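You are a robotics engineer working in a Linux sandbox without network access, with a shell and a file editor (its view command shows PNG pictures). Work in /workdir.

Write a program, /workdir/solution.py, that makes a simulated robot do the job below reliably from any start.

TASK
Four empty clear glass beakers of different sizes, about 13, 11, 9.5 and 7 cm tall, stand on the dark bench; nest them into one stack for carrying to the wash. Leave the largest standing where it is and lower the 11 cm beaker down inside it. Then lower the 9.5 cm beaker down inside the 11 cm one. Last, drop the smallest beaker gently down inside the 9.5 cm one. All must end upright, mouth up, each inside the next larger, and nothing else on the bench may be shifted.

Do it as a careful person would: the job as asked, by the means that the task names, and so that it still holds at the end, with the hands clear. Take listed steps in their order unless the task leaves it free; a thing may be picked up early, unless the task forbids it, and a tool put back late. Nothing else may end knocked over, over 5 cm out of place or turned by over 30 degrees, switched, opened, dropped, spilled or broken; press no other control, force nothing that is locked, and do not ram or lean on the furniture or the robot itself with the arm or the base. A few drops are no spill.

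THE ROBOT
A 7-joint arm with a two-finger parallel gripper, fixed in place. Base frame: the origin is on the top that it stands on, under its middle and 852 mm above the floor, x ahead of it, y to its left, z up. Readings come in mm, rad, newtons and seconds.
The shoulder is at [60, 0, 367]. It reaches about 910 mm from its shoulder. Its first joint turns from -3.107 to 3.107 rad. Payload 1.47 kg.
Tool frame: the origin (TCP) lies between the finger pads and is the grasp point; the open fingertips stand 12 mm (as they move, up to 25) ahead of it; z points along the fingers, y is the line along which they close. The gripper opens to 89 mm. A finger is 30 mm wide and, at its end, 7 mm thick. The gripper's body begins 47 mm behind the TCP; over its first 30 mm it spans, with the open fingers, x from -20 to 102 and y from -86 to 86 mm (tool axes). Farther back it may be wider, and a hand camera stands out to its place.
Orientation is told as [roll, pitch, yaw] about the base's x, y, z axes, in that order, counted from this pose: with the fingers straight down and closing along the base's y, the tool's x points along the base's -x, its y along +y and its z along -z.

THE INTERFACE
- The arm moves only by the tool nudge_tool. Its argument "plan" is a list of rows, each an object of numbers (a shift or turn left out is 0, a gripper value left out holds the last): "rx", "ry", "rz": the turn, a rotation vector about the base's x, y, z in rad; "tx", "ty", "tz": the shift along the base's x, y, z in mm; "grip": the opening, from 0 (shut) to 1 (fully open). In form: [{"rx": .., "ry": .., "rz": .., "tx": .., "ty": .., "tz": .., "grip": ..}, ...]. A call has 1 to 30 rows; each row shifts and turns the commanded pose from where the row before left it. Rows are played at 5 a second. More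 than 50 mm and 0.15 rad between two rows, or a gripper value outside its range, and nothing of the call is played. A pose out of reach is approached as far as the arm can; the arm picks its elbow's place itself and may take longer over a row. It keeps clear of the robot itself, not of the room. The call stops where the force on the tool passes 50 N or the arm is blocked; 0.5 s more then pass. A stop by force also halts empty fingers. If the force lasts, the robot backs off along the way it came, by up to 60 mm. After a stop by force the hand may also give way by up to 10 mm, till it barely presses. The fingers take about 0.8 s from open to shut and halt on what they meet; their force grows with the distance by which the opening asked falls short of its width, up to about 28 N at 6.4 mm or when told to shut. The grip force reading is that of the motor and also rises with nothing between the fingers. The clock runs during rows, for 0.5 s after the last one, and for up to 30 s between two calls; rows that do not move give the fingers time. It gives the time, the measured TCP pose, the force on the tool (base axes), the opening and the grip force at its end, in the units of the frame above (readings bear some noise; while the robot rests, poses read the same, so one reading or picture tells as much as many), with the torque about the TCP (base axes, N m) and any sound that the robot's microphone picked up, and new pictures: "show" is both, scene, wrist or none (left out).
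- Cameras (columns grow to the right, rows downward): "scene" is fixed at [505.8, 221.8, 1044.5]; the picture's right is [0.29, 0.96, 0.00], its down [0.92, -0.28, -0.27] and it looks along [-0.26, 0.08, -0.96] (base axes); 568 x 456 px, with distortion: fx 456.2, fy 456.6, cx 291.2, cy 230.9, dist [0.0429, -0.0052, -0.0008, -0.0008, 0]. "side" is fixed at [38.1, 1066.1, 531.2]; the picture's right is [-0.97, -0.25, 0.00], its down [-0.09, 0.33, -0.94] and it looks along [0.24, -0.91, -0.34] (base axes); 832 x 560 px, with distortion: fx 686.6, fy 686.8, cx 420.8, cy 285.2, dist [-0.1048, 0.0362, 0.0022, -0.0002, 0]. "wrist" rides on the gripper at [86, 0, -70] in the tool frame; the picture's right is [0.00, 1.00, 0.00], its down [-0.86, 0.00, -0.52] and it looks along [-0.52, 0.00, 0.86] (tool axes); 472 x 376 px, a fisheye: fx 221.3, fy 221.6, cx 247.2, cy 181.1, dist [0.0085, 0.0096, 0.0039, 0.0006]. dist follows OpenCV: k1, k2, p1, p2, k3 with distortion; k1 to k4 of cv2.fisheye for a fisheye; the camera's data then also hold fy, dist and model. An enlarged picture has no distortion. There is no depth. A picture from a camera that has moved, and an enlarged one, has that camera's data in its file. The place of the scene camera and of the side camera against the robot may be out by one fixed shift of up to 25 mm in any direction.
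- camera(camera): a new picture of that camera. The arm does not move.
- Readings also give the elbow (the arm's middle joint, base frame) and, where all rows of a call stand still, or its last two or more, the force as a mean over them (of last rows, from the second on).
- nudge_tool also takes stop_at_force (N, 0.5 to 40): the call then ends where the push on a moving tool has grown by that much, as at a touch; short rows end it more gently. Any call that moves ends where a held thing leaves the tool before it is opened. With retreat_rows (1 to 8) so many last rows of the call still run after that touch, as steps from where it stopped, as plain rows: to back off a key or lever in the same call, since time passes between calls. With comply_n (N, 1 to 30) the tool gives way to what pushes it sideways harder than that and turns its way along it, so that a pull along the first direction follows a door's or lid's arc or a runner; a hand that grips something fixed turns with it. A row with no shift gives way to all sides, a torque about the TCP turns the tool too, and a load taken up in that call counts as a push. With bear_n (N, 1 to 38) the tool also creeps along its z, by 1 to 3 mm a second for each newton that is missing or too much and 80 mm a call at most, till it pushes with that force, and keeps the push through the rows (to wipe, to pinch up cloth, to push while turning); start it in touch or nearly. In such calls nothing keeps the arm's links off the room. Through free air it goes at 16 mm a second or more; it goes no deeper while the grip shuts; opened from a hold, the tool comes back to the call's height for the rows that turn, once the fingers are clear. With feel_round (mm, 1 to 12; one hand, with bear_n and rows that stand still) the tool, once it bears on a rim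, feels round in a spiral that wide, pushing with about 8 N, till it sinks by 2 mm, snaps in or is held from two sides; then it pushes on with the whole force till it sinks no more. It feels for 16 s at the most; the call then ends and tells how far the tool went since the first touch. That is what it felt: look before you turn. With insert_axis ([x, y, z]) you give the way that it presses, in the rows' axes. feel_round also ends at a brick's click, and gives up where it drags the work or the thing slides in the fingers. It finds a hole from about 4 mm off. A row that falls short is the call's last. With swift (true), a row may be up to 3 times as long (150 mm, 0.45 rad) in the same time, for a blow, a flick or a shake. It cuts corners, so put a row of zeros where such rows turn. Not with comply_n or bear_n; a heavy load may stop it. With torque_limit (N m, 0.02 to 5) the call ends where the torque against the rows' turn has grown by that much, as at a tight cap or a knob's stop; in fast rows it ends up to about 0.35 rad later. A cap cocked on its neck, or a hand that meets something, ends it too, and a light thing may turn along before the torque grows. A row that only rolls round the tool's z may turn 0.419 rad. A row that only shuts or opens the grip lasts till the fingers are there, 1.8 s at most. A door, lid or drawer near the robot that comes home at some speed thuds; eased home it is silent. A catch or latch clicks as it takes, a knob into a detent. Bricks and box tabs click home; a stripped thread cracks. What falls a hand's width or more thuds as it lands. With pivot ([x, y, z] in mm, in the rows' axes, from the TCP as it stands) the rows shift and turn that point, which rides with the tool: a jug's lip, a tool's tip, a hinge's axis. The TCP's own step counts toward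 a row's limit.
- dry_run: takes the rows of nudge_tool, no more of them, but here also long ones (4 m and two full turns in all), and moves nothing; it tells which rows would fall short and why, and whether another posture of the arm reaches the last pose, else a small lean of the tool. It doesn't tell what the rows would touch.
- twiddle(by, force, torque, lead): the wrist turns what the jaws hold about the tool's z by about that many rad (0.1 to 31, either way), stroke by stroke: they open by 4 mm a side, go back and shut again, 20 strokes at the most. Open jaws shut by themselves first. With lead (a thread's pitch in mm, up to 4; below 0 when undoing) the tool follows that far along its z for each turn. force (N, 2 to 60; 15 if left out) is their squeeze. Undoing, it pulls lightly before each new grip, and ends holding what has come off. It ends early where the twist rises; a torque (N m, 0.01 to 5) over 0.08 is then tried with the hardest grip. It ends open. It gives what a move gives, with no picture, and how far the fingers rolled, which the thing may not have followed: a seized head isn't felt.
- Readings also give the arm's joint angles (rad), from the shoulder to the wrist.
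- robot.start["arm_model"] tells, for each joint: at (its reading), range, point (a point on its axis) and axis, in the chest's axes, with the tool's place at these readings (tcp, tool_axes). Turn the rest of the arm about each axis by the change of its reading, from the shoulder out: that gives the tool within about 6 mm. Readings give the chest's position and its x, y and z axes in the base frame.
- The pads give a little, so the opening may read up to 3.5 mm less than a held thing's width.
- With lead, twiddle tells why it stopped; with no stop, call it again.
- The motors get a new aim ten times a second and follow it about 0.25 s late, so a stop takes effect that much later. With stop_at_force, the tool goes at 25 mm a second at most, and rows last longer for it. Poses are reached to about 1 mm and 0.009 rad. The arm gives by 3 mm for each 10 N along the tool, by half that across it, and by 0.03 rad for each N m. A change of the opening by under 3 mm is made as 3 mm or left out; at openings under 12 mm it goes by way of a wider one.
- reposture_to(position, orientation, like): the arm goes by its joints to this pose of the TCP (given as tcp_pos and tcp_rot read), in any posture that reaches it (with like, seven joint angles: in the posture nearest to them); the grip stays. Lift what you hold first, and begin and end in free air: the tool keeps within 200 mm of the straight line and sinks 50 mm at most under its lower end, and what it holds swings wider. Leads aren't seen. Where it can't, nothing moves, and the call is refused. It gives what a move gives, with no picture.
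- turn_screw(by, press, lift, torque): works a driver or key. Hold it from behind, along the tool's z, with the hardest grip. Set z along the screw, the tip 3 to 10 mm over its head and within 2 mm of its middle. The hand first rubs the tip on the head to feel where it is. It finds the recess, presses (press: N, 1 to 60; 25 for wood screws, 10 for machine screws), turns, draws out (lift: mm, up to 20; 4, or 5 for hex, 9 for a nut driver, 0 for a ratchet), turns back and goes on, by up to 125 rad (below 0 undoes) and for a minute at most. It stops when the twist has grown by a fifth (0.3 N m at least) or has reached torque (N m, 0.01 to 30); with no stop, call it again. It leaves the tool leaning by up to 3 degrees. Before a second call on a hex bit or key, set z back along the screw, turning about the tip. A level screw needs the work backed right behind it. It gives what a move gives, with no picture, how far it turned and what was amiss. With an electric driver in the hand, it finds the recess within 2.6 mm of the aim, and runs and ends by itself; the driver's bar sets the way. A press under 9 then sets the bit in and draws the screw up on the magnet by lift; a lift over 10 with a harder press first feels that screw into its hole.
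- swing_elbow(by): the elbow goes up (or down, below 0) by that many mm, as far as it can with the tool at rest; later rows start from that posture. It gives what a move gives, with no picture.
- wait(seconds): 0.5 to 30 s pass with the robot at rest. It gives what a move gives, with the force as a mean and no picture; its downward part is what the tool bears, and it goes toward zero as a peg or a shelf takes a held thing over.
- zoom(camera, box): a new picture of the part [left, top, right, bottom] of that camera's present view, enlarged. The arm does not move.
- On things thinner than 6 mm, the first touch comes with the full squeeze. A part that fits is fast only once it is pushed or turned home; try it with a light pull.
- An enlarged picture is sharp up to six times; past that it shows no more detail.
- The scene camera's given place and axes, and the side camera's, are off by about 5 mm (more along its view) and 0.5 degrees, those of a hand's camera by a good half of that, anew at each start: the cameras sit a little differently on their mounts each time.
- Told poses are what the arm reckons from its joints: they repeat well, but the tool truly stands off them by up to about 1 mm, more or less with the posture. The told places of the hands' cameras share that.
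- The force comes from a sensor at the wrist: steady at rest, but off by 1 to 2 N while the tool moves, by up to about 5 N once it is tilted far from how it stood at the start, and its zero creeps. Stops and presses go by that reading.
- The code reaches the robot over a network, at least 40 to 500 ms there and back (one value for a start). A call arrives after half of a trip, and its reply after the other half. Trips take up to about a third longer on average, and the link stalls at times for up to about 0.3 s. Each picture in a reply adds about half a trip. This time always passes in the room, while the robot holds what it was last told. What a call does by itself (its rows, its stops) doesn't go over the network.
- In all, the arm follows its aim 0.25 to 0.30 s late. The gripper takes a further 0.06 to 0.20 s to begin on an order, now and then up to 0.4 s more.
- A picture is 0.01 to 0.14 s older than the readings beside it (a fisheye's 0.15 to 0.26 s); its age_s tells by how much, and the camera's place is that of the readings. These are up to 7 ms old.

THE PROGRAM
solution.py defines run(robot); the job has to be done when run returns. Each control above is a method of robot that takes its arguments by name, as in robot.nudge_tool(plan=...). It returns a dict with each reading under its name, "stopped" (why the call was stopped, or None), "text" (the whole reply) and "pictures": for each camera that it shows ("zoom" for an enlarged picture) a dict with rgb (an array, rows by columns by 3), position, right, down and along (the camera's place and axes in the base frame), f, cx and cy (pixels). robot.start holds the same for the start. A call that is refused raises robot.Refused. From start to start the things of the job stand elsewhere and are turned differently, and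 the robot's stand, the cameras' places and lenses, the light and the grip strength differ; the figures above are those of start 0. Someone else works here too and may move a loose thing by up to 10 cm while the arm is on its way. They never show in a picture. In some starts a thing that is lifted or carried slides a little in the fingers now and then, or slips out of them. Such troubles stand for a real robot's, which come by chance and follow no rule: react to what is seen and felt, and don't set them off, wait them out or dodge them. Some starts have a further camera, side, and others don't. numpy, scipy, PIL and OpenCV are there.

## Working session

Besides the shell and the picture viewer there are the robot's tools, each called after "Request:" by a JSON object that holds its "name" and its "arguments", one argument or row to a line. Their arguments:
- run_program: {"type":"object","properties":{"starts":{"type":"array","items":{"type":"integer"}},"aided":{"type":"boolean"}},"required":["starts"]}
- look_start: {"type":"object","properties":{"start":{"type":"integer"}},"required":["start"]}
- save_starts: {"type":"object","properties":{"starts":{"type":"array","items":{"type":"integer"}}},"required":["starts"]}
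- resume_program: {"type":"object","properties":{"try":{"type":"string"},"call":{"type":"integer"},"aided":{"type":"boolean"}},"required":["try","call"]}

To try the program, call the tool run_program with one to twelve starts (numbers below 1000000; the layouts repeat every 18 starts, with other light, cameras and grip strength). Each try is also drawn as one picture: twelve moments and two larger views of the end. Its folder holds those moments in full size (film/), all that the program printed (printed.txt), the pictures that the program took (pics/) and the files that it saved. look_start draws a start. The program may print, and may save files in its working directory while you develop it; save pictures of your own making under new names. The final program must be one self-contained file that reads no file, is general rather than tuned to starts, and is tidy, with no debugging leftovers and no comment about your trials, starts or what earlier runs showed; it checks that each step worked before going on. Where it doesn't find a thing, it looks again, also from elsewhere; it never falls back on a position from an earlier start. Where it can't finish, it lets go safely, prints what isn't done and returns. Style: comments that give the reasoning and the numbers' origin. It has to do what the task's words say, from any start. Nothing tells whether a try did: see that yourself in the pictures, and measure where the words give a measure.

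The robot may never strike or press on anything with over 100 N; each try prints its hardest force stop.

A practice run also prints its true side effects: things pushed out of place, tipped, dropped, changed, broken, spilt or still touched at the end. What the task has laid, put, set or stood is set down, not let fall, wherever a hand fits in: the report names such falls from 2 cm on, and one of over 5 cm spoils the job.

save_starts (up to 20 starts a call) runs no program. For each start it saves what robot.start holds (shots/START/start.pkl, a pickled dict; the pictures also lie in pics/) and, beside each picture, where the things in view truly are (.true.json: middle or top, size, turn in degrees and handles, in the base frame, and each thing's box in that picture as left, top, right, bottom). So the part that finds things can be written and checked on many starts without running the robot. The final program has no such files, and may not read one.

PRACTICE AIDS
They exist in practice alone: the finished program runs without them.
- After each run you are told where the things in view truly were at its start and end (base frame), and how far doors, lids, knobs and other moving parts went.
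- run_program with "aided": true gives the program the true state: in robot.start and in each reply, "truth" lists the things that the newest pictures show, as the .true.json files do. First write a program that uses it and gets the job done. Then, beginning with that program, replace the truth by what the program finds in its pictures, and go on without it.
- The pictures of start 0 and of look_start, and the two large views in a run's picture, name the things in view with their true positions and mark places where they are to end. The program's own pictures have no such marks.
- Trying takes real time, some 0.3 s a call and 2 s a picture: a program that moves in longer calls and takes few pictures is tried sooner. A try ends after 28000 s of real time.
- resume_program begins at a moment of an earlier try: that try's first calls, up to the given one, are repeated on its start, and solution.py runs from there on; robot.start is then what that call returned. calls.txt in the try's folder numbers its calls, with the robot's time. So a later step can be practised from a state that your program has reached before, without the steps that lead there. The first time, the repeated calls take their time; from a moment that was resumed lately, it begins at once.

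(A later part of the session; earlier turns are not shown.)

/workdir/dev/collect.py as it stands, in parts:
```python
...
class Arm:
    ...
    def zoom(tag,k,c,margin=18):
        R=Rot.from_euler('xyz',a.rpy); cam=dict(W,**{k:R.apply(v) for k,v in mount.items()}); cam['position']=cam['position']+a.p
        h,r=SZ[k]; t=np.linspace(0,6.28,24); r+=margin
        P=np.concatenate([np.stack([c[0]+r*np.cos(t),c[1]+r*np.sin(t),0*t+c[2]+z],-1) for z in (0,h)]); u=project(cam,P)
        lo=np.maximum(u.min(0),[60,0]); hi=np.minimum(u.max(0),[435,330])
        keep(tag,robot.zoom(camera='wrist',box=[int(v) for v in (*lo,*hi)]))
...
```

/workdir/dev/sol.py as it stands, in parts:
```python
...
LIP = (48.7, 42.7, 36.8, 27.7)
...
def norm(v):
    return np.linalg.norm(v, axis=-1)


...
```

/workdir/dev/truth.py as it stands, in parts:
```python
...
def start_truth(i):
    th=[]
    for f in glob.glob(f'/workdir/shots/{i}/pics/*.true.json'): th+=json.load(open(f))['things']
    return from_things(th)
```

Request:
{"name": "run_program", "arguments": {
  "starts": [14,4]
}}

```text
start 14: the program ran to its end; ended at 217 s after 133 calls; force stops 0; side effects: none; picture: runs/012_start14/film.png
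truly, at the start (base frame, mm): glass beaker middle [429.0, 538.0, 53.0], turned 131.0 degrees; beaker top [352.0, 95.0, 1.0], turned -111.0 degrees; dirty glass beaker middle [285.0, 472.0, 45.0], turned -96.0 degrees; beaker top [429.0, 538.0, 1.0], turned 131.0 degrees; glass beaker middle [655.0, 286.0, 32.0], turned -29.0 degrees; dirty beaker top [285.0, 472.0, 1.0], turned -96.0 degrees
truly, at the end (base frame, mm): glass beaker middle [352.0, 95.0, 57.0], turned 93.0 degrees; beaker top [352.0, 95.0, 1.0], turned -111.0 degrees; dirty glass beaker middle [353.0, 93.0, 53.0], turned 164.0 degrees; beaker top [352.0, 95.0, 5.0], turned 93.0 degrees; glass beaker middle [357.0, 92.0, 44.0], turned -47.0 degrees; dirty beaker top [353.0, 93.0, 9.0], turned 164.0 degrees; glass beaker middle [352.0, 95.0, 61.0], turned -111.0 degrees; ring binder middle [380.0, -124.0, 156.0], turned -138.0 degrees; pen middle [478.0, -9.0, 2.0], turned -48.0 degrees; ring binder middle [317.0, -181.0, 156.0], turned -138.0 degrees; safety goggles middle [632.0, 90.0, 34.0], turned -138.0 degrees; ring binder middle [254.0, -238.0, 156.0], turned -138.0 degrees; ring binder middle [191.0, -295.0, 156.0], turned -138.0 degrees; sixth assay bench cabinet top drawer middle [177.0, 175.0, -206.0], slid to 0.0 (shut 0.0, open 430.0)
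truly, parts that move: stapler arm turns from 0 (shut) to 9 (open) degrees: -0 at the start, -0 to -0 on the way, -0 at the end; sixth assay bench cabinet top drawer slides from 0 (shut) to 430 (open) mm: 0 at the start, 0 to 0 on the way, 0 at the end
The 11 cm beaker stands in the 13 cm beaker.
The 9.5 cm beaker stands in the 11 cm beaker.
Setback: the 7 cm beaker is not in the fingers.
Setback: a move was stopped (stopped in row 4: the arm was blocked; the commanded pose is now the measured one).
Setback: a move was stopped (stopped in row 3: the arm was blocked (forearm on something outside); the commanded pose is now the measured one).
Setback: a move was stopped (stopped in row 3: the arm was blocked (forearm on something outside); the commanded pose is now the measured one).
Setback: a move was stopped (stopped in row 3: the arm was blocked (forearm on something outside); the commanded pose is now the measured one).
Setback: a move was stopped (stopped in row 3: the arm was blocked (forearm on something outside); the commanded pose is now the measured one).
Setback: a move was stopped (stopped in row 3: the arm was blocked (forearm on something outside); the commanded pose is now the measured one).
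Setback: a move was stopped (stopped in row 3: the arm was blocked (forearm on something outside); the commanded pose is now the measured one).
Setback: a move was stopped (stopped in row 3: the arm was blocked (forearm on something outside); the commanded pose is now the measured one).
Not done: the 9.5 cm beaker is not in the 11 cm beaker.
Not done: the 7 cm beaker is not in the 9.5 cm beaker.

start 4: the program ran to its end; ended at 210 s after 104 calls; force stops 0; side effects: none; picture: runs/012_start4/film.png
truly, at the start (base frame, mm): glass beaker middle [514.0, 450.0, 46.0], turned -74.0 degrees; beaker top [411.0, 297.0, -6.0], turned 38.0 degrees; dirty glass beaker middle [161.0, 329.0, 38.0], turned -156.0 degrees; beaker top [514.0, 450.0, -6.0], turned -74.0 degrees; glass beaker middle [746.0, 417.0, 25.0], turned -178.0 degrees; dirty beaker top [161.0, 329.0, -6.0], turned -156.0 degrees; ring binder middle [421.0, -154.0, 149.0], turned -138.0 degrees; ring binder middle [358.0, -211.0, 149.0], turned -138.0 degrees; pen middle [520.0, -39.0, -5.0], turned -48.0 degrees; safety goggles middle [675.0, 58.0, 28.0], turned -138.0 degrees; ring binder middle [294.0, -267.0, 149.0], turned -138.0 degrees; glass beaker middle [411.0, 297.0, 54.0], turned 38.0 degrees
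truly, at the end (base frame, mm): glass beaker middle [412.0, 296.0, 50.0], turned -62.0 degrees; beaker top [411.0, 297.0, -6.0], turned 38.0 degrees; dirty glass beaker middle [413.0, 296.0, 46.0], turned 172.0 degrees; beaker top [412.0, 296.0, -2.0], turned -62.0 degrees; glass beaker middle [416.0, 295.0, 37.0], turned -156.0 degrees; dirty beaker top [413.0, 296.0, 2.0], turned 172.0 degrees; glass beaker middle [411.0, 297.0, 54.0], turned 38.0 degrees; safety goggles middle [675.0, 58.0, 28.0], turned -138.0 degrees; rubber stamp middle [693.0, 518.0, 29.0], turned -138.0 degrees
truly, parts that move: stapler arm turns from 0 (shut) to 9 (open) degrees: -0 at the start, -0 to -0 on the way, -0 at the end; sixth assay bench cabinet top drawer slides from 0 (shut) to 430 (open) mm: 0 at the start, 0 to 0 on the way, 0 at the end
The 11 cm beaker stands in the 13 cm beaker.
The 9.5 cm beaker stands in the 11 cm beaker.
The 7 cm beaker stands in the 9.5 cm beaker.
```

```bash
cd /workdir; cut -c1-170 runs/012_start14/log.txt | head -150 | grep -v "^ *[0-9.]* play.*\]  $" ; echo; grep -n -B12 -A3 "blocked" runs/012_start14/log.txt | head -24 | cut -c1-150; tail -22 runs/012_start14/calls.txt | cut -c1-300 | head -12
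```

```text
   0.0 scan_room 0.38:3[634. 287.] 0.38:0[337.  95.] 0.36:0[337.  95.] 0.34:3[634. 287.] 0.29:2[268. 470.] 0.26:1[412. 536.] 0.24:1[412. 536.] 0.23:2[265. 470.] 0.17:3[24
   0.0 plan [(0, 0.3)]
  11.6 fit k3 span36 [651.2 284.4 -11.2] d[17.2 -2.6 -6.2] s0.78
  11.6 plan [(0, 0.3)]
  15.3 fit k0 span36 [348.3  93.8  -9.9] d[11.3 -1.2 -4.9] s0.73
  15.3 plan [(0, 0.3)]
  19.3 fit k2 span36 [283.7 469.2  -9.2] d[15.7 -0.8 -4.2] s0.83
  19.3 plan [(0, 0.3)]
  21.9 fit k1 span36 [427.  535.3  -9.2] d[15.  -0.7 -4.2] s0.74
  21.9 plan [(0, 0.3)]
  27.7 fit k2 span20 [282.2 473.3  -5.4] d[-2.2  3.1 -0.4] s0.41
  31.0 fit k2 span20 [284.2 470.8 -11.2] d[-0.1  0.5 -6.2] s0.75
  36.0 fit k2 span20 [286.2 472.9 -10.9] d[ 1.9  2.6 -5.9] s0.74
  39.3 fit k2 span20 [286.5 467.5  -8.1] d[ 2.2 -2.8 -3.1] s0.77
  39.3 mount n3 [284.8 472.3  92.8] [-0.7  0.7 -8.3  0.3  1.3  0.2] 1.7
  39.3 plan [(0, -0.6)]
  44.3 fit k0 span20 [352.3  94.9  -1.5] d[2.5 1.  0.7] s0.82
  44.3 fit k1 span0 [358.  101.4   1. ] d[ 6.   6.9 -0.8] s0.16
  44.3 plan [(12, 1.2), (12, 1.2)]
  48.8 fit k1 span20 [429.  537.3  -2.8] d[ 1.2  1.1 -0.6] s0.57
  51.1 set_opening 28 -> 27.7 F[-0.2, 0.1, 0.3]
  56.5 play [429.2 537.2 101.8] err[ 0.3  0.5 -0.1] w27.7 F[-0.2, 0.0, 0.3] touch 
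  62.7 set_opening 53 -> 48.6 F[-0.3, 0.1, -0.3]
  69.8 fit k0 span20 [351.5  94.3  -1.7] d[-0.5 -0.3  0.5] s0.50
  77.8 play [351.4  94.4 109.8] err[ 0.2 -0.8 -0.2] w48.6 F[-0.2, 0.4, -1.2] touch 
  79.4 play [351.4  94.4 102.8] err[1.1 0.6 3.8] w48.3 F[0.2, -0.5, 0.4] touch stopped in row 5: the force on the tool changed by as much as was asked; the commanded pose
  81.4 set_opening 28 -> 28.1 F[-0.2, 0.0, 0.2]
  84.5 plan [(2, 1.2)]
  85.8 fit k0 span20 [352.2  94.5  -1.4] d[ 0.1 -0.1  0.8] s0.46
  85.8 fit k1 span0 [352.8  94.2   2.6] d[ 0.9 -0.6  0.8] s0.47
  85.8 fit k2 span0 [352.3  95.3   8.4] d[-0.2  0.7  2.6] s0.16
  85.8 plan [(14, 0.3), (14, 1.2)]
  90.0 fit k2 span20 [285.1 472.3  -2.1] d[0.8 2.  0.1] s0.79
  92.5 set_opening 16 -> 15.6 F[-0.4, 0.2, -0.1]
  98.9 play [284.5 471.6  90.7] err[ 0.3 -0.5 -0.1] w15.6 F[-0.7, 0.2, -0.2] touch 
 100.9 set_opening 42 -> 38.8 F[-0.6, 0.3, -0.8]
 107.4 fit k0 span20 [351.7  94.9  -1.4] d[-0.2  0.1  0.8] s0.47
 107.4 fit k1 span0 [352.5  94.5   3. ] d[ 0.9 -0.7  1.2] s0.38
 117.1 play [351.6  95.5 109.8] err[-0.2 -0.4 -0.8] w38.8 F[-0.4, -0.2, -0.8] touch 
 119.0 play [351.6  95.5  95.7] err[0.2 0.2 7. ] w38.4 F[-0.2, -0.4, 0.1] touch stopped in row 7: the force on the tool changed by as much as was asked; the commanded pos
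 120.9 set_opening 16 -> 16.3 F[-0.2, 0.0, 0.3]
 124.0 plan [(2, 1.2)]
 125.2 fit k0 span20 [351.6  94.6  -2. ] d[-0.3 -0.3  0.2] s0.46
 125.2 fit k1 span0 [352.3  94.4   2. ] d[ 0.8 -0.2  0.2] s0.46
 125.2 fit k2 span0 [352.8  94.9   6.5] d[0.6 0.4 0.7] s0.42
 125.2 fit k3 span0 [354.6  97.8  17. ] d[2.1 2.6 7.2] s0.18
 125.2 plan [(14, 0.3), (14, 1.2)]
 128.9 fit k3 span20 [655.2 285.6  -2.8] d[ 2.6  0.9 -0.6] s0.82
 131.4 set_opening 3 -> 3.4 F[-0.5, 0.1, 0.1]
 136.0 play [653.9 285.4  67.6] err[0.4 0.8 1. ] w3.4 F[-0.4, 0.1, 0.1] touch 
 137.8 set_opening 25 -> 22.8 F[0.2, 0.5, 2.5]
 146.2 set_opening 3 -> 2.3 F[-0.3, 0.0, 0.1]
 146.2 plan [(2, 1.2)]
 148.0 fit k0 span20 [351.3  95.1  -2.3] d[-0.2  0.4 -0.1] s0.48
 148.0 fit k1 span0 [352.3  94.8   2.2] d[ 0.9 -0.3  0.4] s0.43
 148.0 fit k2 span0 [353.   93.    6.3] d[ 0.8 -2.   0.5] s0.30
 148.0 scan_room 0.17:0[-182.  110.] 0.15:2[ 796. -325.] 0.14:2[271. -73.] 0.14:3[190. 413.] 0.13:3[ 262. -187.] 0.13:2[ 382. -160.] 0.13:2[268. -73.]
 148.0 plan [(0, -0.6)]
 155.9 play [453.9 222.9 292.8] err[ -92.6 -110.   -93.1] w88.9 F[-0.4, -0.2, 0.0]  stopped in row 4: the arm was blocked; the commanded pose is now the measured one
 155.9 plan [(2, 1.2)]
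 157.4 fit k0 span20 [352.6  95.   -0.6] d[1.2 0.  1.5] s0.47
 157.4 fit k1 span0 [352.6  94.8   2.1] d[ 0.6 -0.9  0.3] s0.42
 157.4 fit k2 span0 [353.3  92.9   6.1] d[ 0.9 -2.   0.3] s0.29
 157.4 scan_room 0.17:0[-182.  110.] 0.15:2[ 799. -328.] 0.15:0[-182.  110.] 0.15:2[ 796. -325.] 0.14:2[271. -73.] 0.14:3[ 265. -190.] 0.14:3[190. 413.] 0.13:2[271. -76.]
 157.4 plan [(0, 1.2)]
 165.2 play [454.1 223.1 292.8] err[ -96.  -115.6  -95.2] w88.9 F[-0.8, 0.0, 0.1]  stopped in row 3: the arm was blocked (forearm on something outside); the commanded pos
 165.2 plan [(2, 1.2)]
 166.3 fit k0 span20 [352.3  95.   -1.1] d[ 0.3 -0.7  1.1] s0.47
 166.3 fit k1 span0 [352.4  94.6   2. ] d[ 0.5 -0.9  0.2] s0.44
 166.3 fit k2 span0 [353.1  93.    6.1] d[ 0.8 -1.7  0.3] s0.32
 166.3 scan_room 0.17:0[-182.  110.] 0.17:0[-182.  110.] 0.15:2[ 799. -328.] 0.15:3[190. 413.] 0.15:3[265. -58.] 0.15:0[-182.  110.] 0.15:2[ 796. -325.] 0.15:3[265. -58.]
 166.3 plan [(0, 0.3)]
 173.9 play [454.  223.  292.8] err[ -95.4 -114.6  -96.7] w88.9 F[-0.6, -0.1, -0.1]  stopped in row 3: the arm was blocked (forearm on something outside); the commanded p
 173.9 plan [(2, 1.2)]
 174.9 fit k0 span20 [351.5  95.   -1.7] d[-0.4 -0.5  0.5] s0.48
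 174.9 fit k1 span0 [352.2  94.8   2.5] d[ 0.9 -0.4  0.7] s0.44
 174.9 fit k2 span0 [352.9  92.7   6.9] d[ 1.  -2.4  1.1] s0.29
 174.9 scan_room 0.17:0[-182.  110.] 0.17:3[190. 413.] 0.17:0[-182.  110.] 0.16:0[-182.  110.] 0.15:2[ 799. -328.] 0.15:3[190. 413.] 0.15:3[265. -58.] 0.15:0[-182.  110.]
 174.9 plan [(0, -0.6)]
 182.4 play [453.8 222.9 292.8] err[ -94.7 -113.8  -95.3] w88.9 F[-0.5, -0.2, -0.2]  stopped in row 3: the arm was blocked (forearm on something outside); the commanded p
 182.4 plan [(2, 1.2)]
 183.6 fit k0 span20 [351.1  95.   -2.2] d[-0.2 -0.3 -0. ] s0.46
 183.6 fit k1 span0 [352.2  94.6   2.6] d[ 1.  -0.3  0.8] s0.44
 183.6 fit k2 span0 [352.7  93.1   6.3] d[ 0.9 -1.9  0.5] s0.29
 183.6 scan_room 0.17:0[-182.  110.] 0.17:0[-182.  110.] 0.17:3[190. 413.] 0.17:0[-182.  110.] 0.16:0[-182.  110.] 0.15:2[ 799. -328.] 0.15:3[190. 413.] 0.15:3[265. -58.]
 183.6 plan [(0, 1.2)]
 190.7 play [453.8 222.8 292.8] err[ -96.  -114.   -95.4] w88.9 F[-0.4, -0.2, -0.3]  stopped in row 3: the arm was blocked (forearm on something outside); the commanded p
 190.7 plan [(2, 1.2)]
 191.8 fit k0 span20 [351.3  95.   -2.1] d[0.2 0.  0.1] s0.48
 191.8 fit k1 span0 [352.   94.7   2.1] d[ 0.8 -0.3  0.3] s0.42
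 191.8 fit k2 span0 [352.7  92.9   5.9] d[ 0.8 -2.   0.1] s0.30
 191.8 scan_room 0.18:0[-182.  110.] 0.17:0[-182.  110.] 0.17:0[-182.  110.] 0.17:3[190. 413.] 0.17:0[-182.  110.] 0.16:0[-182.  110.] 0.15:3[190. 413.] 0.15:2[ 799. -328
 191.8 plan [(0, 0.3)]
 199.3 play [453.8 222.9 292.8] err[ -96.7 -116.5  -96.9] w88.9 F[-0.5, 0.0, -0.2]  stopped in row 3: the arm was blocked (forearm on something outside); the commanded po
 199.3 plan [(2, 1.2)]
 200.4 fit k0 span20 [352.1  95.   -1.1] d[ 0.9 -0.1  1.1] s0.46
 200.4 fit k1 span0 [352.4  94.6   2.2] d[ 0.7 -0.9  0.4] s0.43
 200.4 fit k2 span0 [353.1  93.1   6.2] d[ 0.9 -1.7  0.4] s0.28
 200.4 scan_room 0.18:0[-182.  110.] 0.17:0[-182.  110.] 0.17:0[-182.  110.] 0.17:3[190. 413.] 0.17:0[-182.  110.] 0.16:0[-182.  110.] 0.15:3[190. 413.] 0.15:2[ 799. -328
 200.4 plan [(0, -0.6)]
 207.9 play [454.  223.  292.8] err[ -95.7 -115.5  -96.8] w88.9 F[-0.5, -0.1, -0.2]  stopped in row 3: the arm was blocked (forearm on something outside); the commanded p
 207.9 plan [(2, 1.2)]
 209.2 fit k0 span20 [351.4  95.   -2.1] d[-0.4 -0.4  0.1] s0.47
 209.2 fit k1 span0 [352.2  94.8   2.6] d[ 0.9 -0.3  0.8] s0.44
 209.2 fit k2 span0 [352.9  93.    6.6] d[ 1.  -2.1  0.8] s0.31

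85- 136.0 play [653.9 285.4  67.6] err[0.4 0.8 1. ] w3.4 F[-0.4, 0.1, 0.1] touch 
86- 137.8 set_opening 25 -> 22.8 F[0.2, 0.5, 2.5]
87- 140.3 play [653.9 285.4 217.6] err[-0.8 -0.5 -0.9] w23.2 F[-0.5, 0.2, -0.5]  
88- 144.1 play [350.6  95.8 217.6] err[-0.4 -0.2  0.2] w23.9 F[-0.4, -0.1, -0.3]  
89- 146.2 set_opening 3 -> 2.3 F[-0.3, 0.0, 0.1]
90- 146.2 plan [(2, 1.2)]
91- 148.0 play [350.2  96.3 187.8] err[ 0.   0.6 -0.2] w88.9 F[-0.4, 0.0, 0.0]  
92- 148.0 fit k0 span20 [351.3  95.1  -2.3] d[-0.2  0.4 -0.1] s0.48
93- 148.0 fit k1 span0 [352.3  94.8   2.2] d[ 0.9 -0.3  0.4] s0.43
94- 148.0 fit k2 span0 [353.   93.    6.3] d[ 0.8 -2.   0.5] s0.30
95- 148.0 scan_room 0.17:0[-182.  110.] 0.15:2[ 796. -325.] 0.14:2[271. -73.] 0.14:3[190. 413.] 0.13:3[ 262. -187.] 0.13:2[ 382. -160.] 0.13:2[268. -7
96- 148.0 plan [(0, -0.6)]
97: 155.9 play [453.9 222.9 292.8] err[ -92.6 -110.   -93.1] w88.9 F[-0.4, -0.2, 0.0]  stopped in row 4: the arm was blocked; the commanded pose is no
98- 155.9 plan [(2, 1.2)]
99- 157.4 play [350.   96.7 187.8] err[0.2 0.2 0.5] w88.9 F[-0.4, -0.1, 0.0]  
100- 157.4 fit k0 span20 [352.6  95.   -0.6] d[1.2 0.  1.5] s0.47
101- 157.4 fit k1 span0 [352.6  94.8   2.1] d[ 0.6 -0.9  0.3] s0.42
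102- 157.4 fit k2 span0 [353.3  92.9   6.1] d[ 0.9 -2.   0.3] s0.29
103- 157.4 scan_room 0.17:0[-182.  110.] 0.15:2[ 799. -328.] 0.15:0[-182.  110.] 0.15:2[ 796. -325.] 0.14:2[271. -73.] 0.14:3[ 265. -190.] 0.14:3[190.
104- 157.4 plan [(0, 1.2)]
105: 165.2 play [454.1 223.1 292.8] err[ -96.  -115.6  -95.2] w88.9 F[-0.8, 0.0, 0.1]  stopped in row 3: the arm was blocked (forearm on something out
106- 165.2 plan [(2, 1.2)]
107- 166.3 play [350.6  97.5 187.8] err[ 0.6  1.  -0. ] w88.9 F[-0.2, -0.1, 0.1]  
108- 166.3 fit k0 span20 [352.3  95.   -1.1] d[ 0.3 -0.7  1.1] s0.47
112 190.7 s nudge_tool
113 191.8 s nudge_tool
114 191.9 s zoom
115 192.3 s zoom
116 193.8 s zoom
117 195.2 s zoom
118 196.5 s zoom
119 199.3 s nudge_tool
120 200.4 s nudge_tool
121 200.5 s zoom
122 200.8 s zoom
123 202.4 s zoom
```

View /workdir/runs/012_start14/film.png

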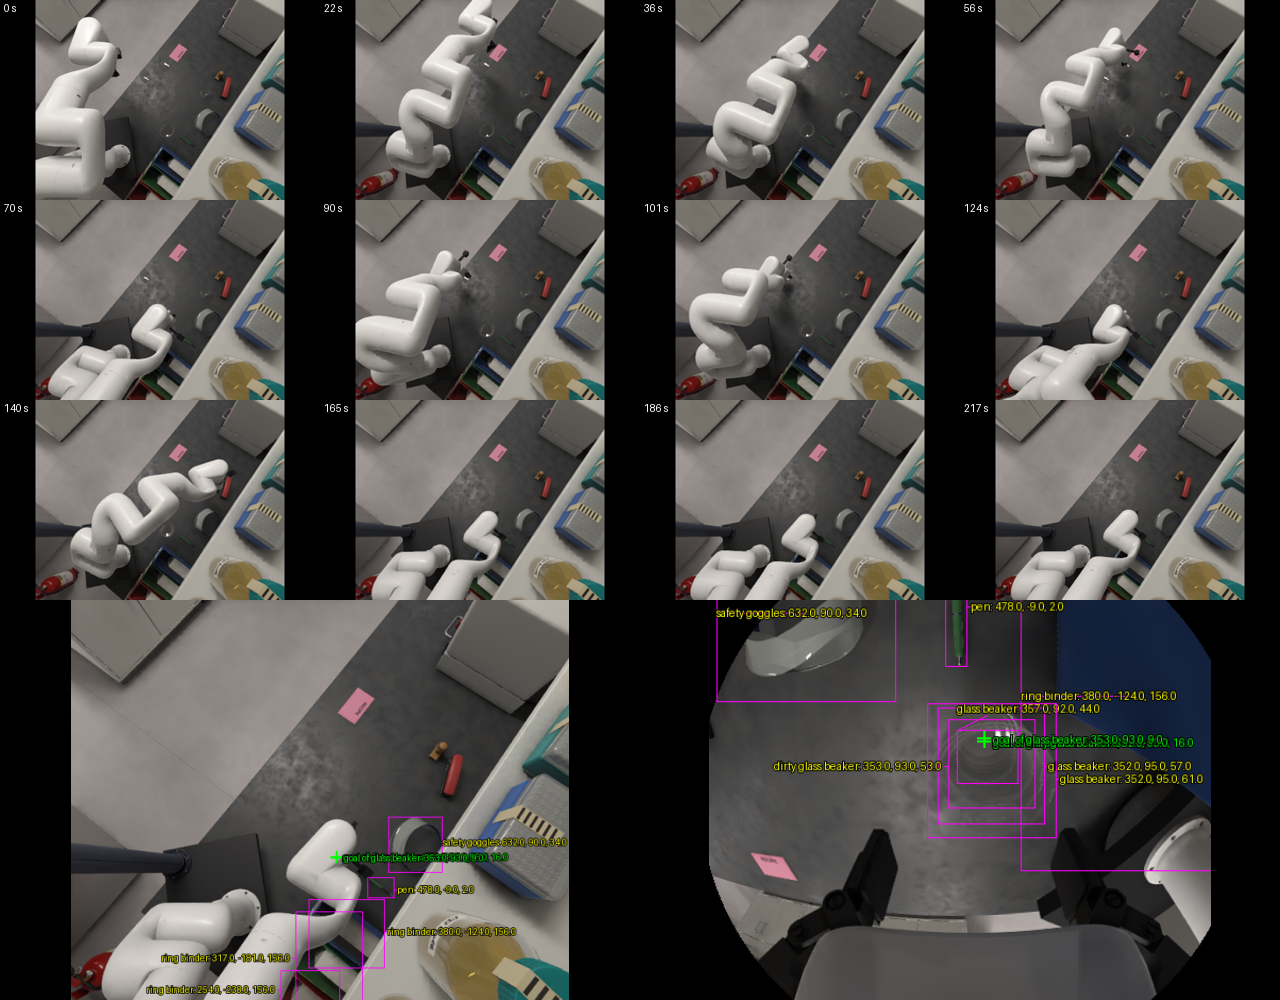

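```bash
cd /workdir; python - <<'E'
import pickle,numpy as np,glob
np.set_printoptions(precision=2,suppress=True,linewidth=200)
for f in sorted(glob.glob('runs/00[78]*/out.pkl')):
    o,_=pickle.load(open(f,'rb')); L=[];last=None
    for p in o:
        if last is not None and np.allclose(last,p['tcp']): continue
        last=p['tcp']; d=p['tcp'][:2]-[60,0]; d=d/np.linalg.norm(d); e=np.array(p['elbow'][:2])-[60,0]
        L.append(int(d[0]*e[1]-d[1]*e[0]))
        if 'start14' in f and p['tag'] in('start','hover0','hover1','down1','down2','down3','src2'): print(p['tag'],p['tcp'],p['elbow'],np.array(p['joints']))
    print(f[-15:-8],L)
E
ls runs/012_start14/pics | head -80 | tr '\n' ' '; grep -E "plan|set_open|fit|touch st|mount" runs/012_start4/log.txt | cut -c1-100
```

```text
_start0 [-3, -4, -2, 36, 13, -58, -3, 3, -10, -5, 0, 0, -8, -1, -2, -3, 17, 30, -8, -1, -3, -2, 12, 9, -2, 0, 1, 0]
start15 [-2, 0, -19, -28, 4, -87, -27, 8, -9, -35, 12, 9, -51, -16, -37, -36, -2, -2, -51, -15, -37, -37, 32, 24, -45, -10, -34, -34]
_start1 [-2, 12, 2, -8, 14, -68, 0, 8, -1, 2, -9, -2, 3, 4, 3, 2, 0, 7, 0, 0, 0, -1, 10, -5, 3, 3, 2, 3]
start10 [-2, -22, 10, 21, 19, -7, 4, 57, 17, 19, -21, -30, 43, -32, 40, 20, 36, 80, 34, -23, 20, 20, -43, -40, 28, -26, 20, 20]
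start [157.  433.2 347.1] [61.9, 23.8, 664.1] [ 1.23 -0.1   0.11  2.09  0.01  1.15 -1.8 ]
hover0 [344.2  92.5 245. ] [-25.2, -28.9, 651.0] [ 0.32 -0.48 -0.01  2.75 -0.01  0.88  0.3 ]
hover1 [427.5 556.1 244.6] [218.9, 186.0, 536.8] [ 0.8   0.79  0.3   1.16 -0.23  1.22  0.41]
down1 [353.2  95.  104.7] [118.0, 19.1, 658.0] [ 0.35  0.03 -0.04  2.83 -0.02  0.29  0.62]
src2 [287.4 473.8 165.2] [163.8, 130.9, 612.9] [ 0.8   0.43  0.35  2.01 -0.21  0.74  0.74]
down2 [353.   94.8  99.8] [124.2, 21.1, 657.1] [ 0.33  0.05 -0.02  2.83 -0.02  0.26  0.61]
down3 [354.1  95.2  98.8] [126.7, 22.0, 656.2] [ 0.3   0.06  0.01  2.81 -0.02  0.28  0.61]
start14 [3, -1, -30, -26, -6, -113, -37, -4, -35, -1, -25, -23, -5, 0, -2, -2, -36, -27, -3, 0, 0, -1, -6, -4, 0, 0, 1, 0]
start16 [-19, 17, -25, 27, -38, -117, -29, -5, -33, -3, -29, -24, 15, -31, 0, -2, 9, 20, 12, -34, -2, 0, -38, -33, 7, -2, -25, 0]
start17 [-2, -4, 15, 4, 2, -76, -12, 1, -13, 0, 1, 32, 1, -3, -1, 0, -11, -8, 0, 0, 0, 0, -9, -1]
_start2 [-127, -6, -7, 0, 4, -29, -2, 8, -13, -1, -12, -11, -3, 7, -1, -2, -8, -2, -4, 4, 0, 0, 4, 2, -1, 1, 0, 0]
_start3 [9, -10, -6, -12, 0, -49, -12, 5, -18, -16, -6, -6, 1, -1, -1, -8, -10, -9, -5, -16, -10, -9, 2, 1, -8, -19, -11, -10]
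_start5 [6, 39, -11, 15, 0, -80, -23, 0, -25, 39, -23, -12, 51, 0, 40, 42, 4, 17, 58, -5, 48, 49, -15, -12, 58, -9, 50, 50]
_start8 [0, -35, -3, 5, 18, 26, 53, -39, 4, -85, 24, -17, -113, -28, -91, -89, 38, 30, -113, -21, -96, -100, -21, -52, -126, -17, -119, -118]
000_scene.json 000_scene.png 000_side.json 000_side.png 000_wrist.json 000_wrist.png 001_zoom.json 001_zoom.png 002_zoom.json 002_zoom.png 003_zoom.json 003_zoom.png 004_zoom.json 004_zoom.png 008_wrist.json 008_wrist.png 009_zoom.json 009_zoom.png 012_wrist.json 012_wrist.png 013_zoom.json 013_zoom.png 015_wrist.json 015_wrist.png 016_zoom.json 016_zoom.png 019_wrist.json 019_wrist.png 020_zoom.json 020_zoom.png 024_zoom.json 024_zoom.png 026_zoom.json 026_zoom.png 029_zoom.json 029_zoom.png 031_zoom.json 031_zoom.png 035_zoom.json 035_zoom.png 038_zoom.json 038_zoom.png 049_zoom.json 049_zoom.png 059_zoom.json 059_zoom.png 062_zoom.json 062_zoom.png 074_zoom.json 074_zoom.png 086_zoom.json 086_zoom.png 088_zoom.json 088_zoom.png 100_zoom.json 100_zoom.png 101_zoom.json 101_zoom.png 102_zoom.json 102_zoom.png 103_zoom.json 103_zoom.png 104_zoom.json 104_zoom.png 108_zoom.json 108_zoom.png 109_zoom.json 109_zoom.png 110_zoom.json 110_zoom.png 111_zoom.json 111_zoom.png 112_zoom.json 112_zoom.png 116_zoom.json 116_zoom.png 117_zoom.json 117_zoom.png 118_zoom.json 118_zoom.png    0.0 plan [(0, 0.3)]
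  11.3 fit k0 span36 [410.4 293.9  -7.8] d[ 1.4 -5.1 -2.8] s0.72
  11.3 plan [(0, 0.3)]
  14.7 fit k1 span36 [514.1 446.9  -7.7] d[ 3.1 -2.1 -2.7] s0.68
  14.7 plan [(14, 0.3)]
  18.1 fit k3 span36 [744.8 412.7  -9.7] d[ 2.8 -6.3 -4.7] s0.77
  18.1 plan [(0, 0.3)]
  24.1 fit k2 span36 [162.2 326.5  -7.3] d[ 2.2 -2.5 -2.3] s0.65
  24.1 plan [(0, 0.3)]
  32.3 fit k0 span20 [409.8 296.2  -7.9] d[-1.5  1.8 -2.9] s0.54
  35.9 fit k0 span20 [409.3 294.6  -9.4] d[-2.   0.3 -4.4] s0.72
  41.1 fit k0 span20 [411.6 297.8  -4.7] d[0.4 3.5 0.3] s0.22
  44.8 fit k0 span20 [411.8 294.4  -7.4] d[ 0.5  0.1 -2.4] s0.66
  44.8 mount n3 [411.1 295.6 117.9] [-1.  -1.  -0.1 -3.8 -0.5 -0.7] 0.4
  44.8 plan [(0, 0.3)]
  47.8 fit k0 span20 [411.2 295.8  -8.7] d[-0.1  1.5  0.3] s0.76
  47.8 fit k1 span0 [413.9 289.1  -4.2] d[ 2.9 -6.6  0.9] s0.21
  47.8 plan [(0, 0.6), (0, 0.3)]
  50.9 fit k1 span20 [515.  449.3  -8.6] d[0.2 2.  0.5] s0.76
  53.5 set_opening 28 -> 27.5 F[0.3, -0.5, -0.1]
  65.6 set_opening 53 -> 47.7 F[0.1, -0.5, -0.1]
  70.8 fit k0 span20 [411.6 295.5  -9. ] d[ 0.6 -0.2  0.1] s0.62
  84.5 play [411.5 295.5  95.9] err[0.4 0.  2.2] w48.3 F[0.2, -0.3, 0.1] touch stopped in row 6: the
  87.5 set_opening 28 -> 28.3 F[0.4, -0.4, -0.1]
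  90.9 plan [(0, 0.3)]
  92.7 fit k0 span20 [411.6 295.4  -8.7] d[ 0.7 -0.3  0.4] s0.74
  92.7 fit k1 span0 [412.3 294.9  -4.9] d[ 0.9 -0.4  0.2] s0.61
  92.7 fit k2 span0 [404.3 301.7  -3.3] d[-7.9  6.9 -2.2] s0.17
  92.7 plan [(2, 0.3), (2, 0.3)]
  96.7 fit k2 span20 [162.1 329.4  -7.5] d[-0.5  2.3  1.6] s0.68
  99.5 set_opening 16 -> 15.5 F[0.3, -0.1, -0.4]
 108.5 set_opening 42 -> 39.9 F[0.4, -0.3, -0.7]
 114.3 fit k0 span20 [411.3 295.6  -9.1] d[-0.1  0.3 -0. ] s0.61
 114.3 fit k1 span0 [411.9 295.1  -5.4] d[ 0.6 -0.5 -0.3] s0.57
 126.4 play [411.9 295.1  88.9] err[0.3 0.2 3.3] w38.4 F[-0.5, 0.3, -0.1] touch stopped in row 11: t
 128.8 set_opening 16 -> 15.5 F[0.0, -0.1, -0.2]
 132.2 plan [(0, 0.3)]
 134.0 fit k0 span20 [411.4 295.6  -8.7] d[0.  0.3 0.4] s0.71
 134.0 fit k1 span0 [412.2 295.1  -4.6] d[ 1.  -0.4  0.5] s0.58
 134.0 fit k2 span0 [412.8 295.   -0.7] d[0.8 0.  0.3] s0.56
 134.0 fit k3 span0 [411.  295.1   3.4] d[-1.6  0.1  0.5] s0.16
 134.0 plan None
 134.0 plan [(28, 0.0), (28, -0.3)]
 137.9 fit k3 span20 [745.6 415.2  -9.9] d[ 0.7  2.3 -0.8] s0.74
 140.3 set_opening 73.0 -> 72.9 F[0.0, 0.3, -0.3]
 148.7 set_opening 44.0 -> 53.5 F[0.0, -0.1, 0.0]
 162.3 play [640.  350.   34.9] err[1.  0.5 4.7] w53.5 F[0.2, 0.1, 0.9] touch stopped in row 6: the 
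 164.3 set_opening 73.0 -> 73.3 F[0.1, 0.0, 0.3]
 168.1 plan [(0, 0.3), (0, 0.3)]
 170.5 fit k3 span20 [642.3 351.2  -9.7] d[ 2.3  1.2 -0.6] s0.78
 173.3 set_opening 3 -> 2.3 F[0.1, 0.1, -0.1]
 181.5 set_opening 25 -> 22.1 F[0.2, -0.1, 0.5]
 187.1 fit k0 span20 [411.6 295.6  -8.9] d[0.4 0.1 0.2] s0.64
 187.1 fit k2 span0 [412.9 295.1  -1.5] d[ 1.3 -0.5 -0.4] s0.48
 199.9 play [413.  295.1  69.9] err[-0.3 -0.1 16.4] w22.1 F[0.0, 0.1, -0.2] touch stopped in row 13:
 202.3 set_opening 3 -> 2.7 F[0.1, -0.3, 0.3]
 205.7 plan [(0, 0.3)]
 207.6 fit k0 span20 [411.4 295.6  -8.7] d[0.2 0.2 0.4] s0.71
 207.6 fit k1 span0 [412.1 295.1  -4.7] d[ 1.  -0.4  0.4] s0.58
 207.6 fit k2 span0 [412.7 295.1  -0.9] d[0.8 0.1 0.2] s0.52
 207.6 fit k3 span0 [415.7 293.8   1.9] d[ 3.1 -1.3 -1. ] s0.52
 207.6 plan [(0, 0.3)]
```

```bash
cd /workdir; cat > solution.py <<'E'
import numpy as np
def run(robot):
    def p(t,r): print(t,r['tcp_pos'],r['tcp_rot'],r['elbow'],r['joint angles'],r.get('stopped'),r['clock'])
    p('start',robot.start)
    robot.camera(camera='side'); robot.camera(camera='scene')
    r=robot.swing_elbow(by=200); p('swing',r); print(r['text'][:400])
    robot.camera(camera='side'); robot.camera(camera='scene')
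    try:
        r=robot.swing_elbow(by=200); p('swing',r); print(r['text'][:200])
    except Exception as e: print('refused',e)
E
sed -n 94,108p runs/012_start14/calls.txt
```

```text
94 166.9 s zoom
95 168.4 s zoom
96 169.8 s zoom
97 171.1 s zoom
98 173.9 s nudge_tool
99 174.9 s nudge_tool
100 175.1 s zoom
101 175.4 s zoom
102 176.9 s zoom
103 178.2 s zoom
104 179.4 s zoom
105 182.4 s nudge_tool
106 183.6 s nudge_tool
107 183.7 s zoom
108 184.1 s zoom
```

Request:
{"name": "resume_program", "arguments": {
  "try": "012_start14",
  "call": 100
}}

```text
start 14: the program ran to its end; ended at 178 s after 6 calls; force stops 0; side effects: none; picture: runs/013_start14/film.png
truly, at the start (base frame, mm): glass beaker middle [429.0, 538.0, 53.0], turned 131.0 degrees; beaker top [352.0, 95.0, 1.0], turned -111.0 degrees; dirty glass beaker middle [285.0, 472.0, 45.0], turned -96.0 degrees; beaker top [429.0, 538.0, 1.0], turned 131.0 degrees; glass beaker middle [655.0, 286.0, 32.0], turned -29.0 degrees; dirty beaker top [285.0, 472.0, 1.0], turned -96.0 degrees
truly, at the end (base frame, mm): glass beaker middle [352.0, 95.0, 57.0], turned 93.0 degrees; beaker top [352.0, 95.0, 1.0], turned -111.0 degrees; dirty glass beaker middle [353.0, 93.0, 53.0], turned 164.0 degrees; beaker top [352.0, 95.0, 5.0], turned 93.0 degrees; glass beaker middle [357.0, 92.0, 44.0], turned -47.0 degrees; dirty beaker top [353.0, 93.0, 9.0], turned 164.0 degrees; glass beaker middle [352.0, 95.0, 61.0], turned -111.0 degrees; ring binder middle [380.0, -124.0, 156.0], turned -138.0 degrees; pen middle [478.0, -9.0, 2.0], turned -48.0 degrees; ring binder middle [317.0, -181.0, 156.0], turned -138.0 degrees; safety goggles middle [632.0, 90.0, 34.0], turned -138.0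 degrees; ring binder middle [254.0, -238.0, 156.0], turned -138.0 degrees; ring binder middle [191.0, -295.0, 156.0], turned -138.0 degrees; sixth assay bench cabinet top drawer middle [177.0, 175.0, -206.0], slid to 0.0 (shut 0.0, open 430.0)
truly, parts that move: stapler arm turns from 0 (shut) to 9 (open) degrees: -0 at the start, -0 to -0 on the way, -0 at the end; sixth assay bench cabinet top drawer slides from 0 (shut) to 430 (open) mm: 0 at the start, 0 to 0 on the way, 0 at the end
start [350.7, 97.2, 188.6] [-0.002, 0.033, 2.253] [70.0, -141.1, 629.0] [1.314, -0.56, -1.054, 2.763, -0.737, 0.813, 1.773] None 175.1
swing [350.7, 97.1, 188.3] [0.0, 0.033, 2.253] [46.0, -77.0, 654.2] [0.955, -0.38, -0.674, 2.794, -0.426, 0.684, 1.541] None 176.7
clock: 176.7
tcp_pos: [350.7, 97.1, 188.3]
tcp_rot: [0.0, 0.033, 2.253]
ft_force: [-0.6, -0.1, 0.0]
wrist_torque: [0.02, -0.09, 0.0]
width: 88.9
grip_force: 0.1
joint angles: [0.955, -0.38, -0.674, 2.794, -0.426, 0.684, 1.541]
elbow: [46.0, -77.0, 654.2]
out of reach, approached as far as the arm can: row 1
chest position: [-0.1, 0.0, 366.9]
chest axes: [[1.0, 0.0, 0.0], [0.0, 1.0, 0.0], [0.0, 0.0
swing [350.8, 97.1, 188.5] [0.0, 0.033, 2.253] [35.1, -47.0, 660.0] [0.691, -0.33, -0.387, 2.805, -0.255, 0.649, 1.415] None 178.3
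clock: 178.3
tcp_pos: [350.8, 97.1, 188.5]
tcp_rot: [0.0, 0.033, 2.253]
ft_force: [-0.6, -0.1, -0.1]
wrist_torque: [0.01, -0.1, 0.0]
width: 88.9
grip_force: 0.0
joint angles: [0.691, -0.33, -0.387, 2.
```

```bash
cd /workdir; python -c "
import cv2,numpy as np,glob
fs=sorted(glob.glob('runs/013_start14/pics/*s[ic]*e.png')); print(fs)
ims=[cv2.imread(f) for f in fs[-4:]]
ims=[cv2.resize(i,(int(i.shape[1]*480/i.shape[0]),480)) for i in ims]
cv2.imwrite('/tmp/a.png',np.vstack([np.hstack(ims[:2]),np.hstack(ims[2:])]))
ims=[]
for f in ['012_start14/pics/024','012_start14/pics/035','012_start14/pics/059','012_start14/pics/086','012_start14/pics/100']:
    a=cv2.imread('runs/'+f+'_zoom.png').astype(np.float32); m=np.median(a); ims.append(np.clip((a-m)*3+110,0,255).astype(np.uint8))
f=sorted(glob.glob('runs/012_start4/pics/*zoom.png'))[10]; a=cv2.imread(f).astype(np.float32); m=np.median(a); ims.append(np.clip((a-m)*3+110,0,255).astype(np.uint8))
cv2.imwrite('/tmp/b.png',np.vstack([np.hstack(ims[:3]),np.hstack(ims[3:])]))
"
```

```text
['runs/013_start14/pics/126_side.png', 'runs/013_start14/pics/127_scene.png', 'runs/013_start14/pics/129_side.png', 'runs/013_start14/pics/130_scene.png']
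```

View /tmp/a.png

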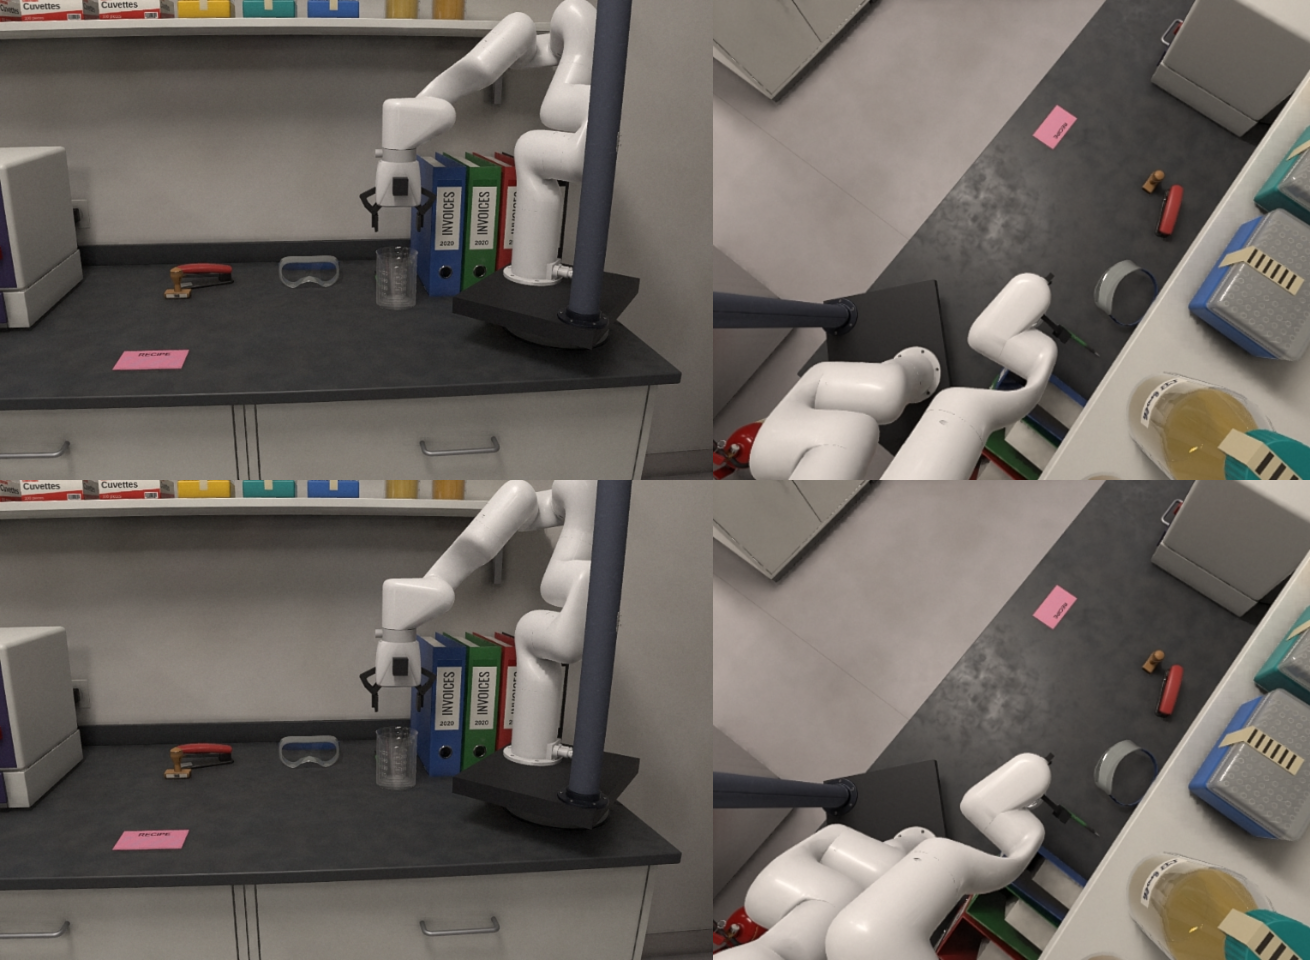

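View /tmp/b.png

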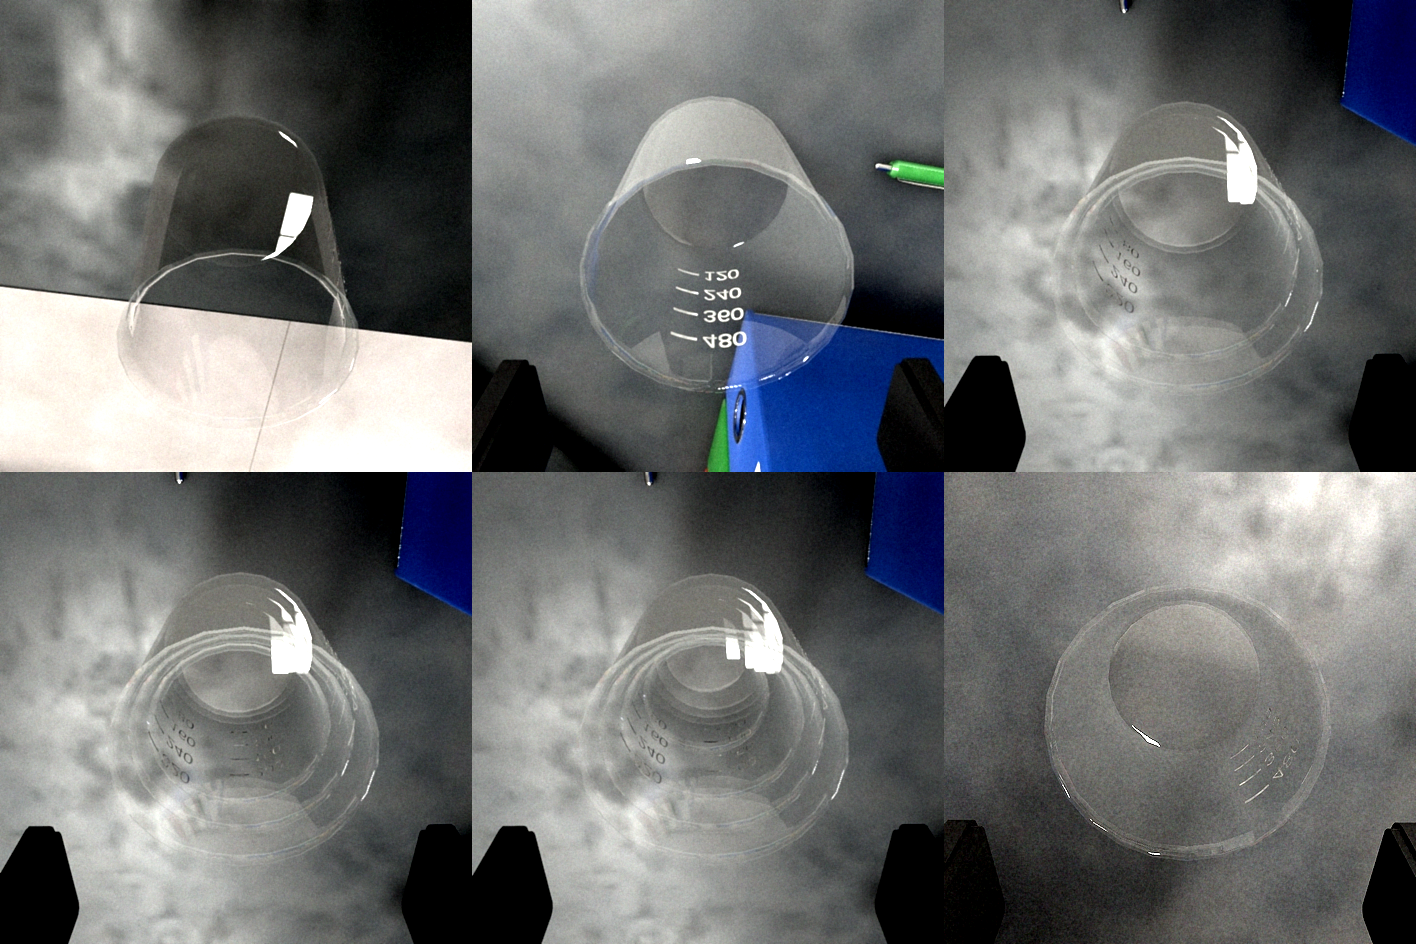

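```bash
cd /workdir; cat > dev/vm.py <<'E'
import sys,pickle,glob,json; sys.path.insert(0,'/workdir/dev')
from sol import *; from truth import *
ims=[]
for d in sys.argv[1:]:
    m=pickle.load(open(f'/workdir/runs/{d}/map.pkl','rb')); i=int(d.split('start')[1])%18
    im=np.zeros((125,180,3),np.uint8); im[...,1]=np.clip(m['room'].reshape(125,180)*2.5,0,200)
    t=((m['tall']+[250,900])/10).astype(int); im[t[:,0],t[:,1]]=(0,0,255)
    im=cv2.resize(im,None,fx=5,fy=5,interpolation=0); P=lambda p:(int((p[1]+905)/2),int((p[0]+255)/2))
    for k,b in start_truth(i).items(): cv2.circle(im,P(b),int(LIP[k]/2),(255,255,255),1)
    th=[]
    for f in glob.glob(f'/workdir/runs/00[78]_start{i}/out.pkl'): th+=pickle.load(open(f,'rb'))[1].values()
    for t in th:
        if 'centre' in t and 'size' in t and 'beaker' not in t['name'] and 'yaw' in t and t['centre'][2]>-20:
            q=cv2.boxPoints((t['centre'][:2],t['size'][:2],t['yaw'])); cv2.polylines(im,[np.array([P(p) for p in q])],True,(255,200,0),1)
    ims.append(im[:,250:850])
while len(ims)%3 and len(ims)>3: ims.append(ims[0]*0)
cv2.imwrite('/tmp/a.png',np.vstack([np.hstack(ims[i:i+3]) for i in range(0,len(ims),3)]))
E
python dev/vm.py 012_start14 012_start4
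```

```text
(no output)
```

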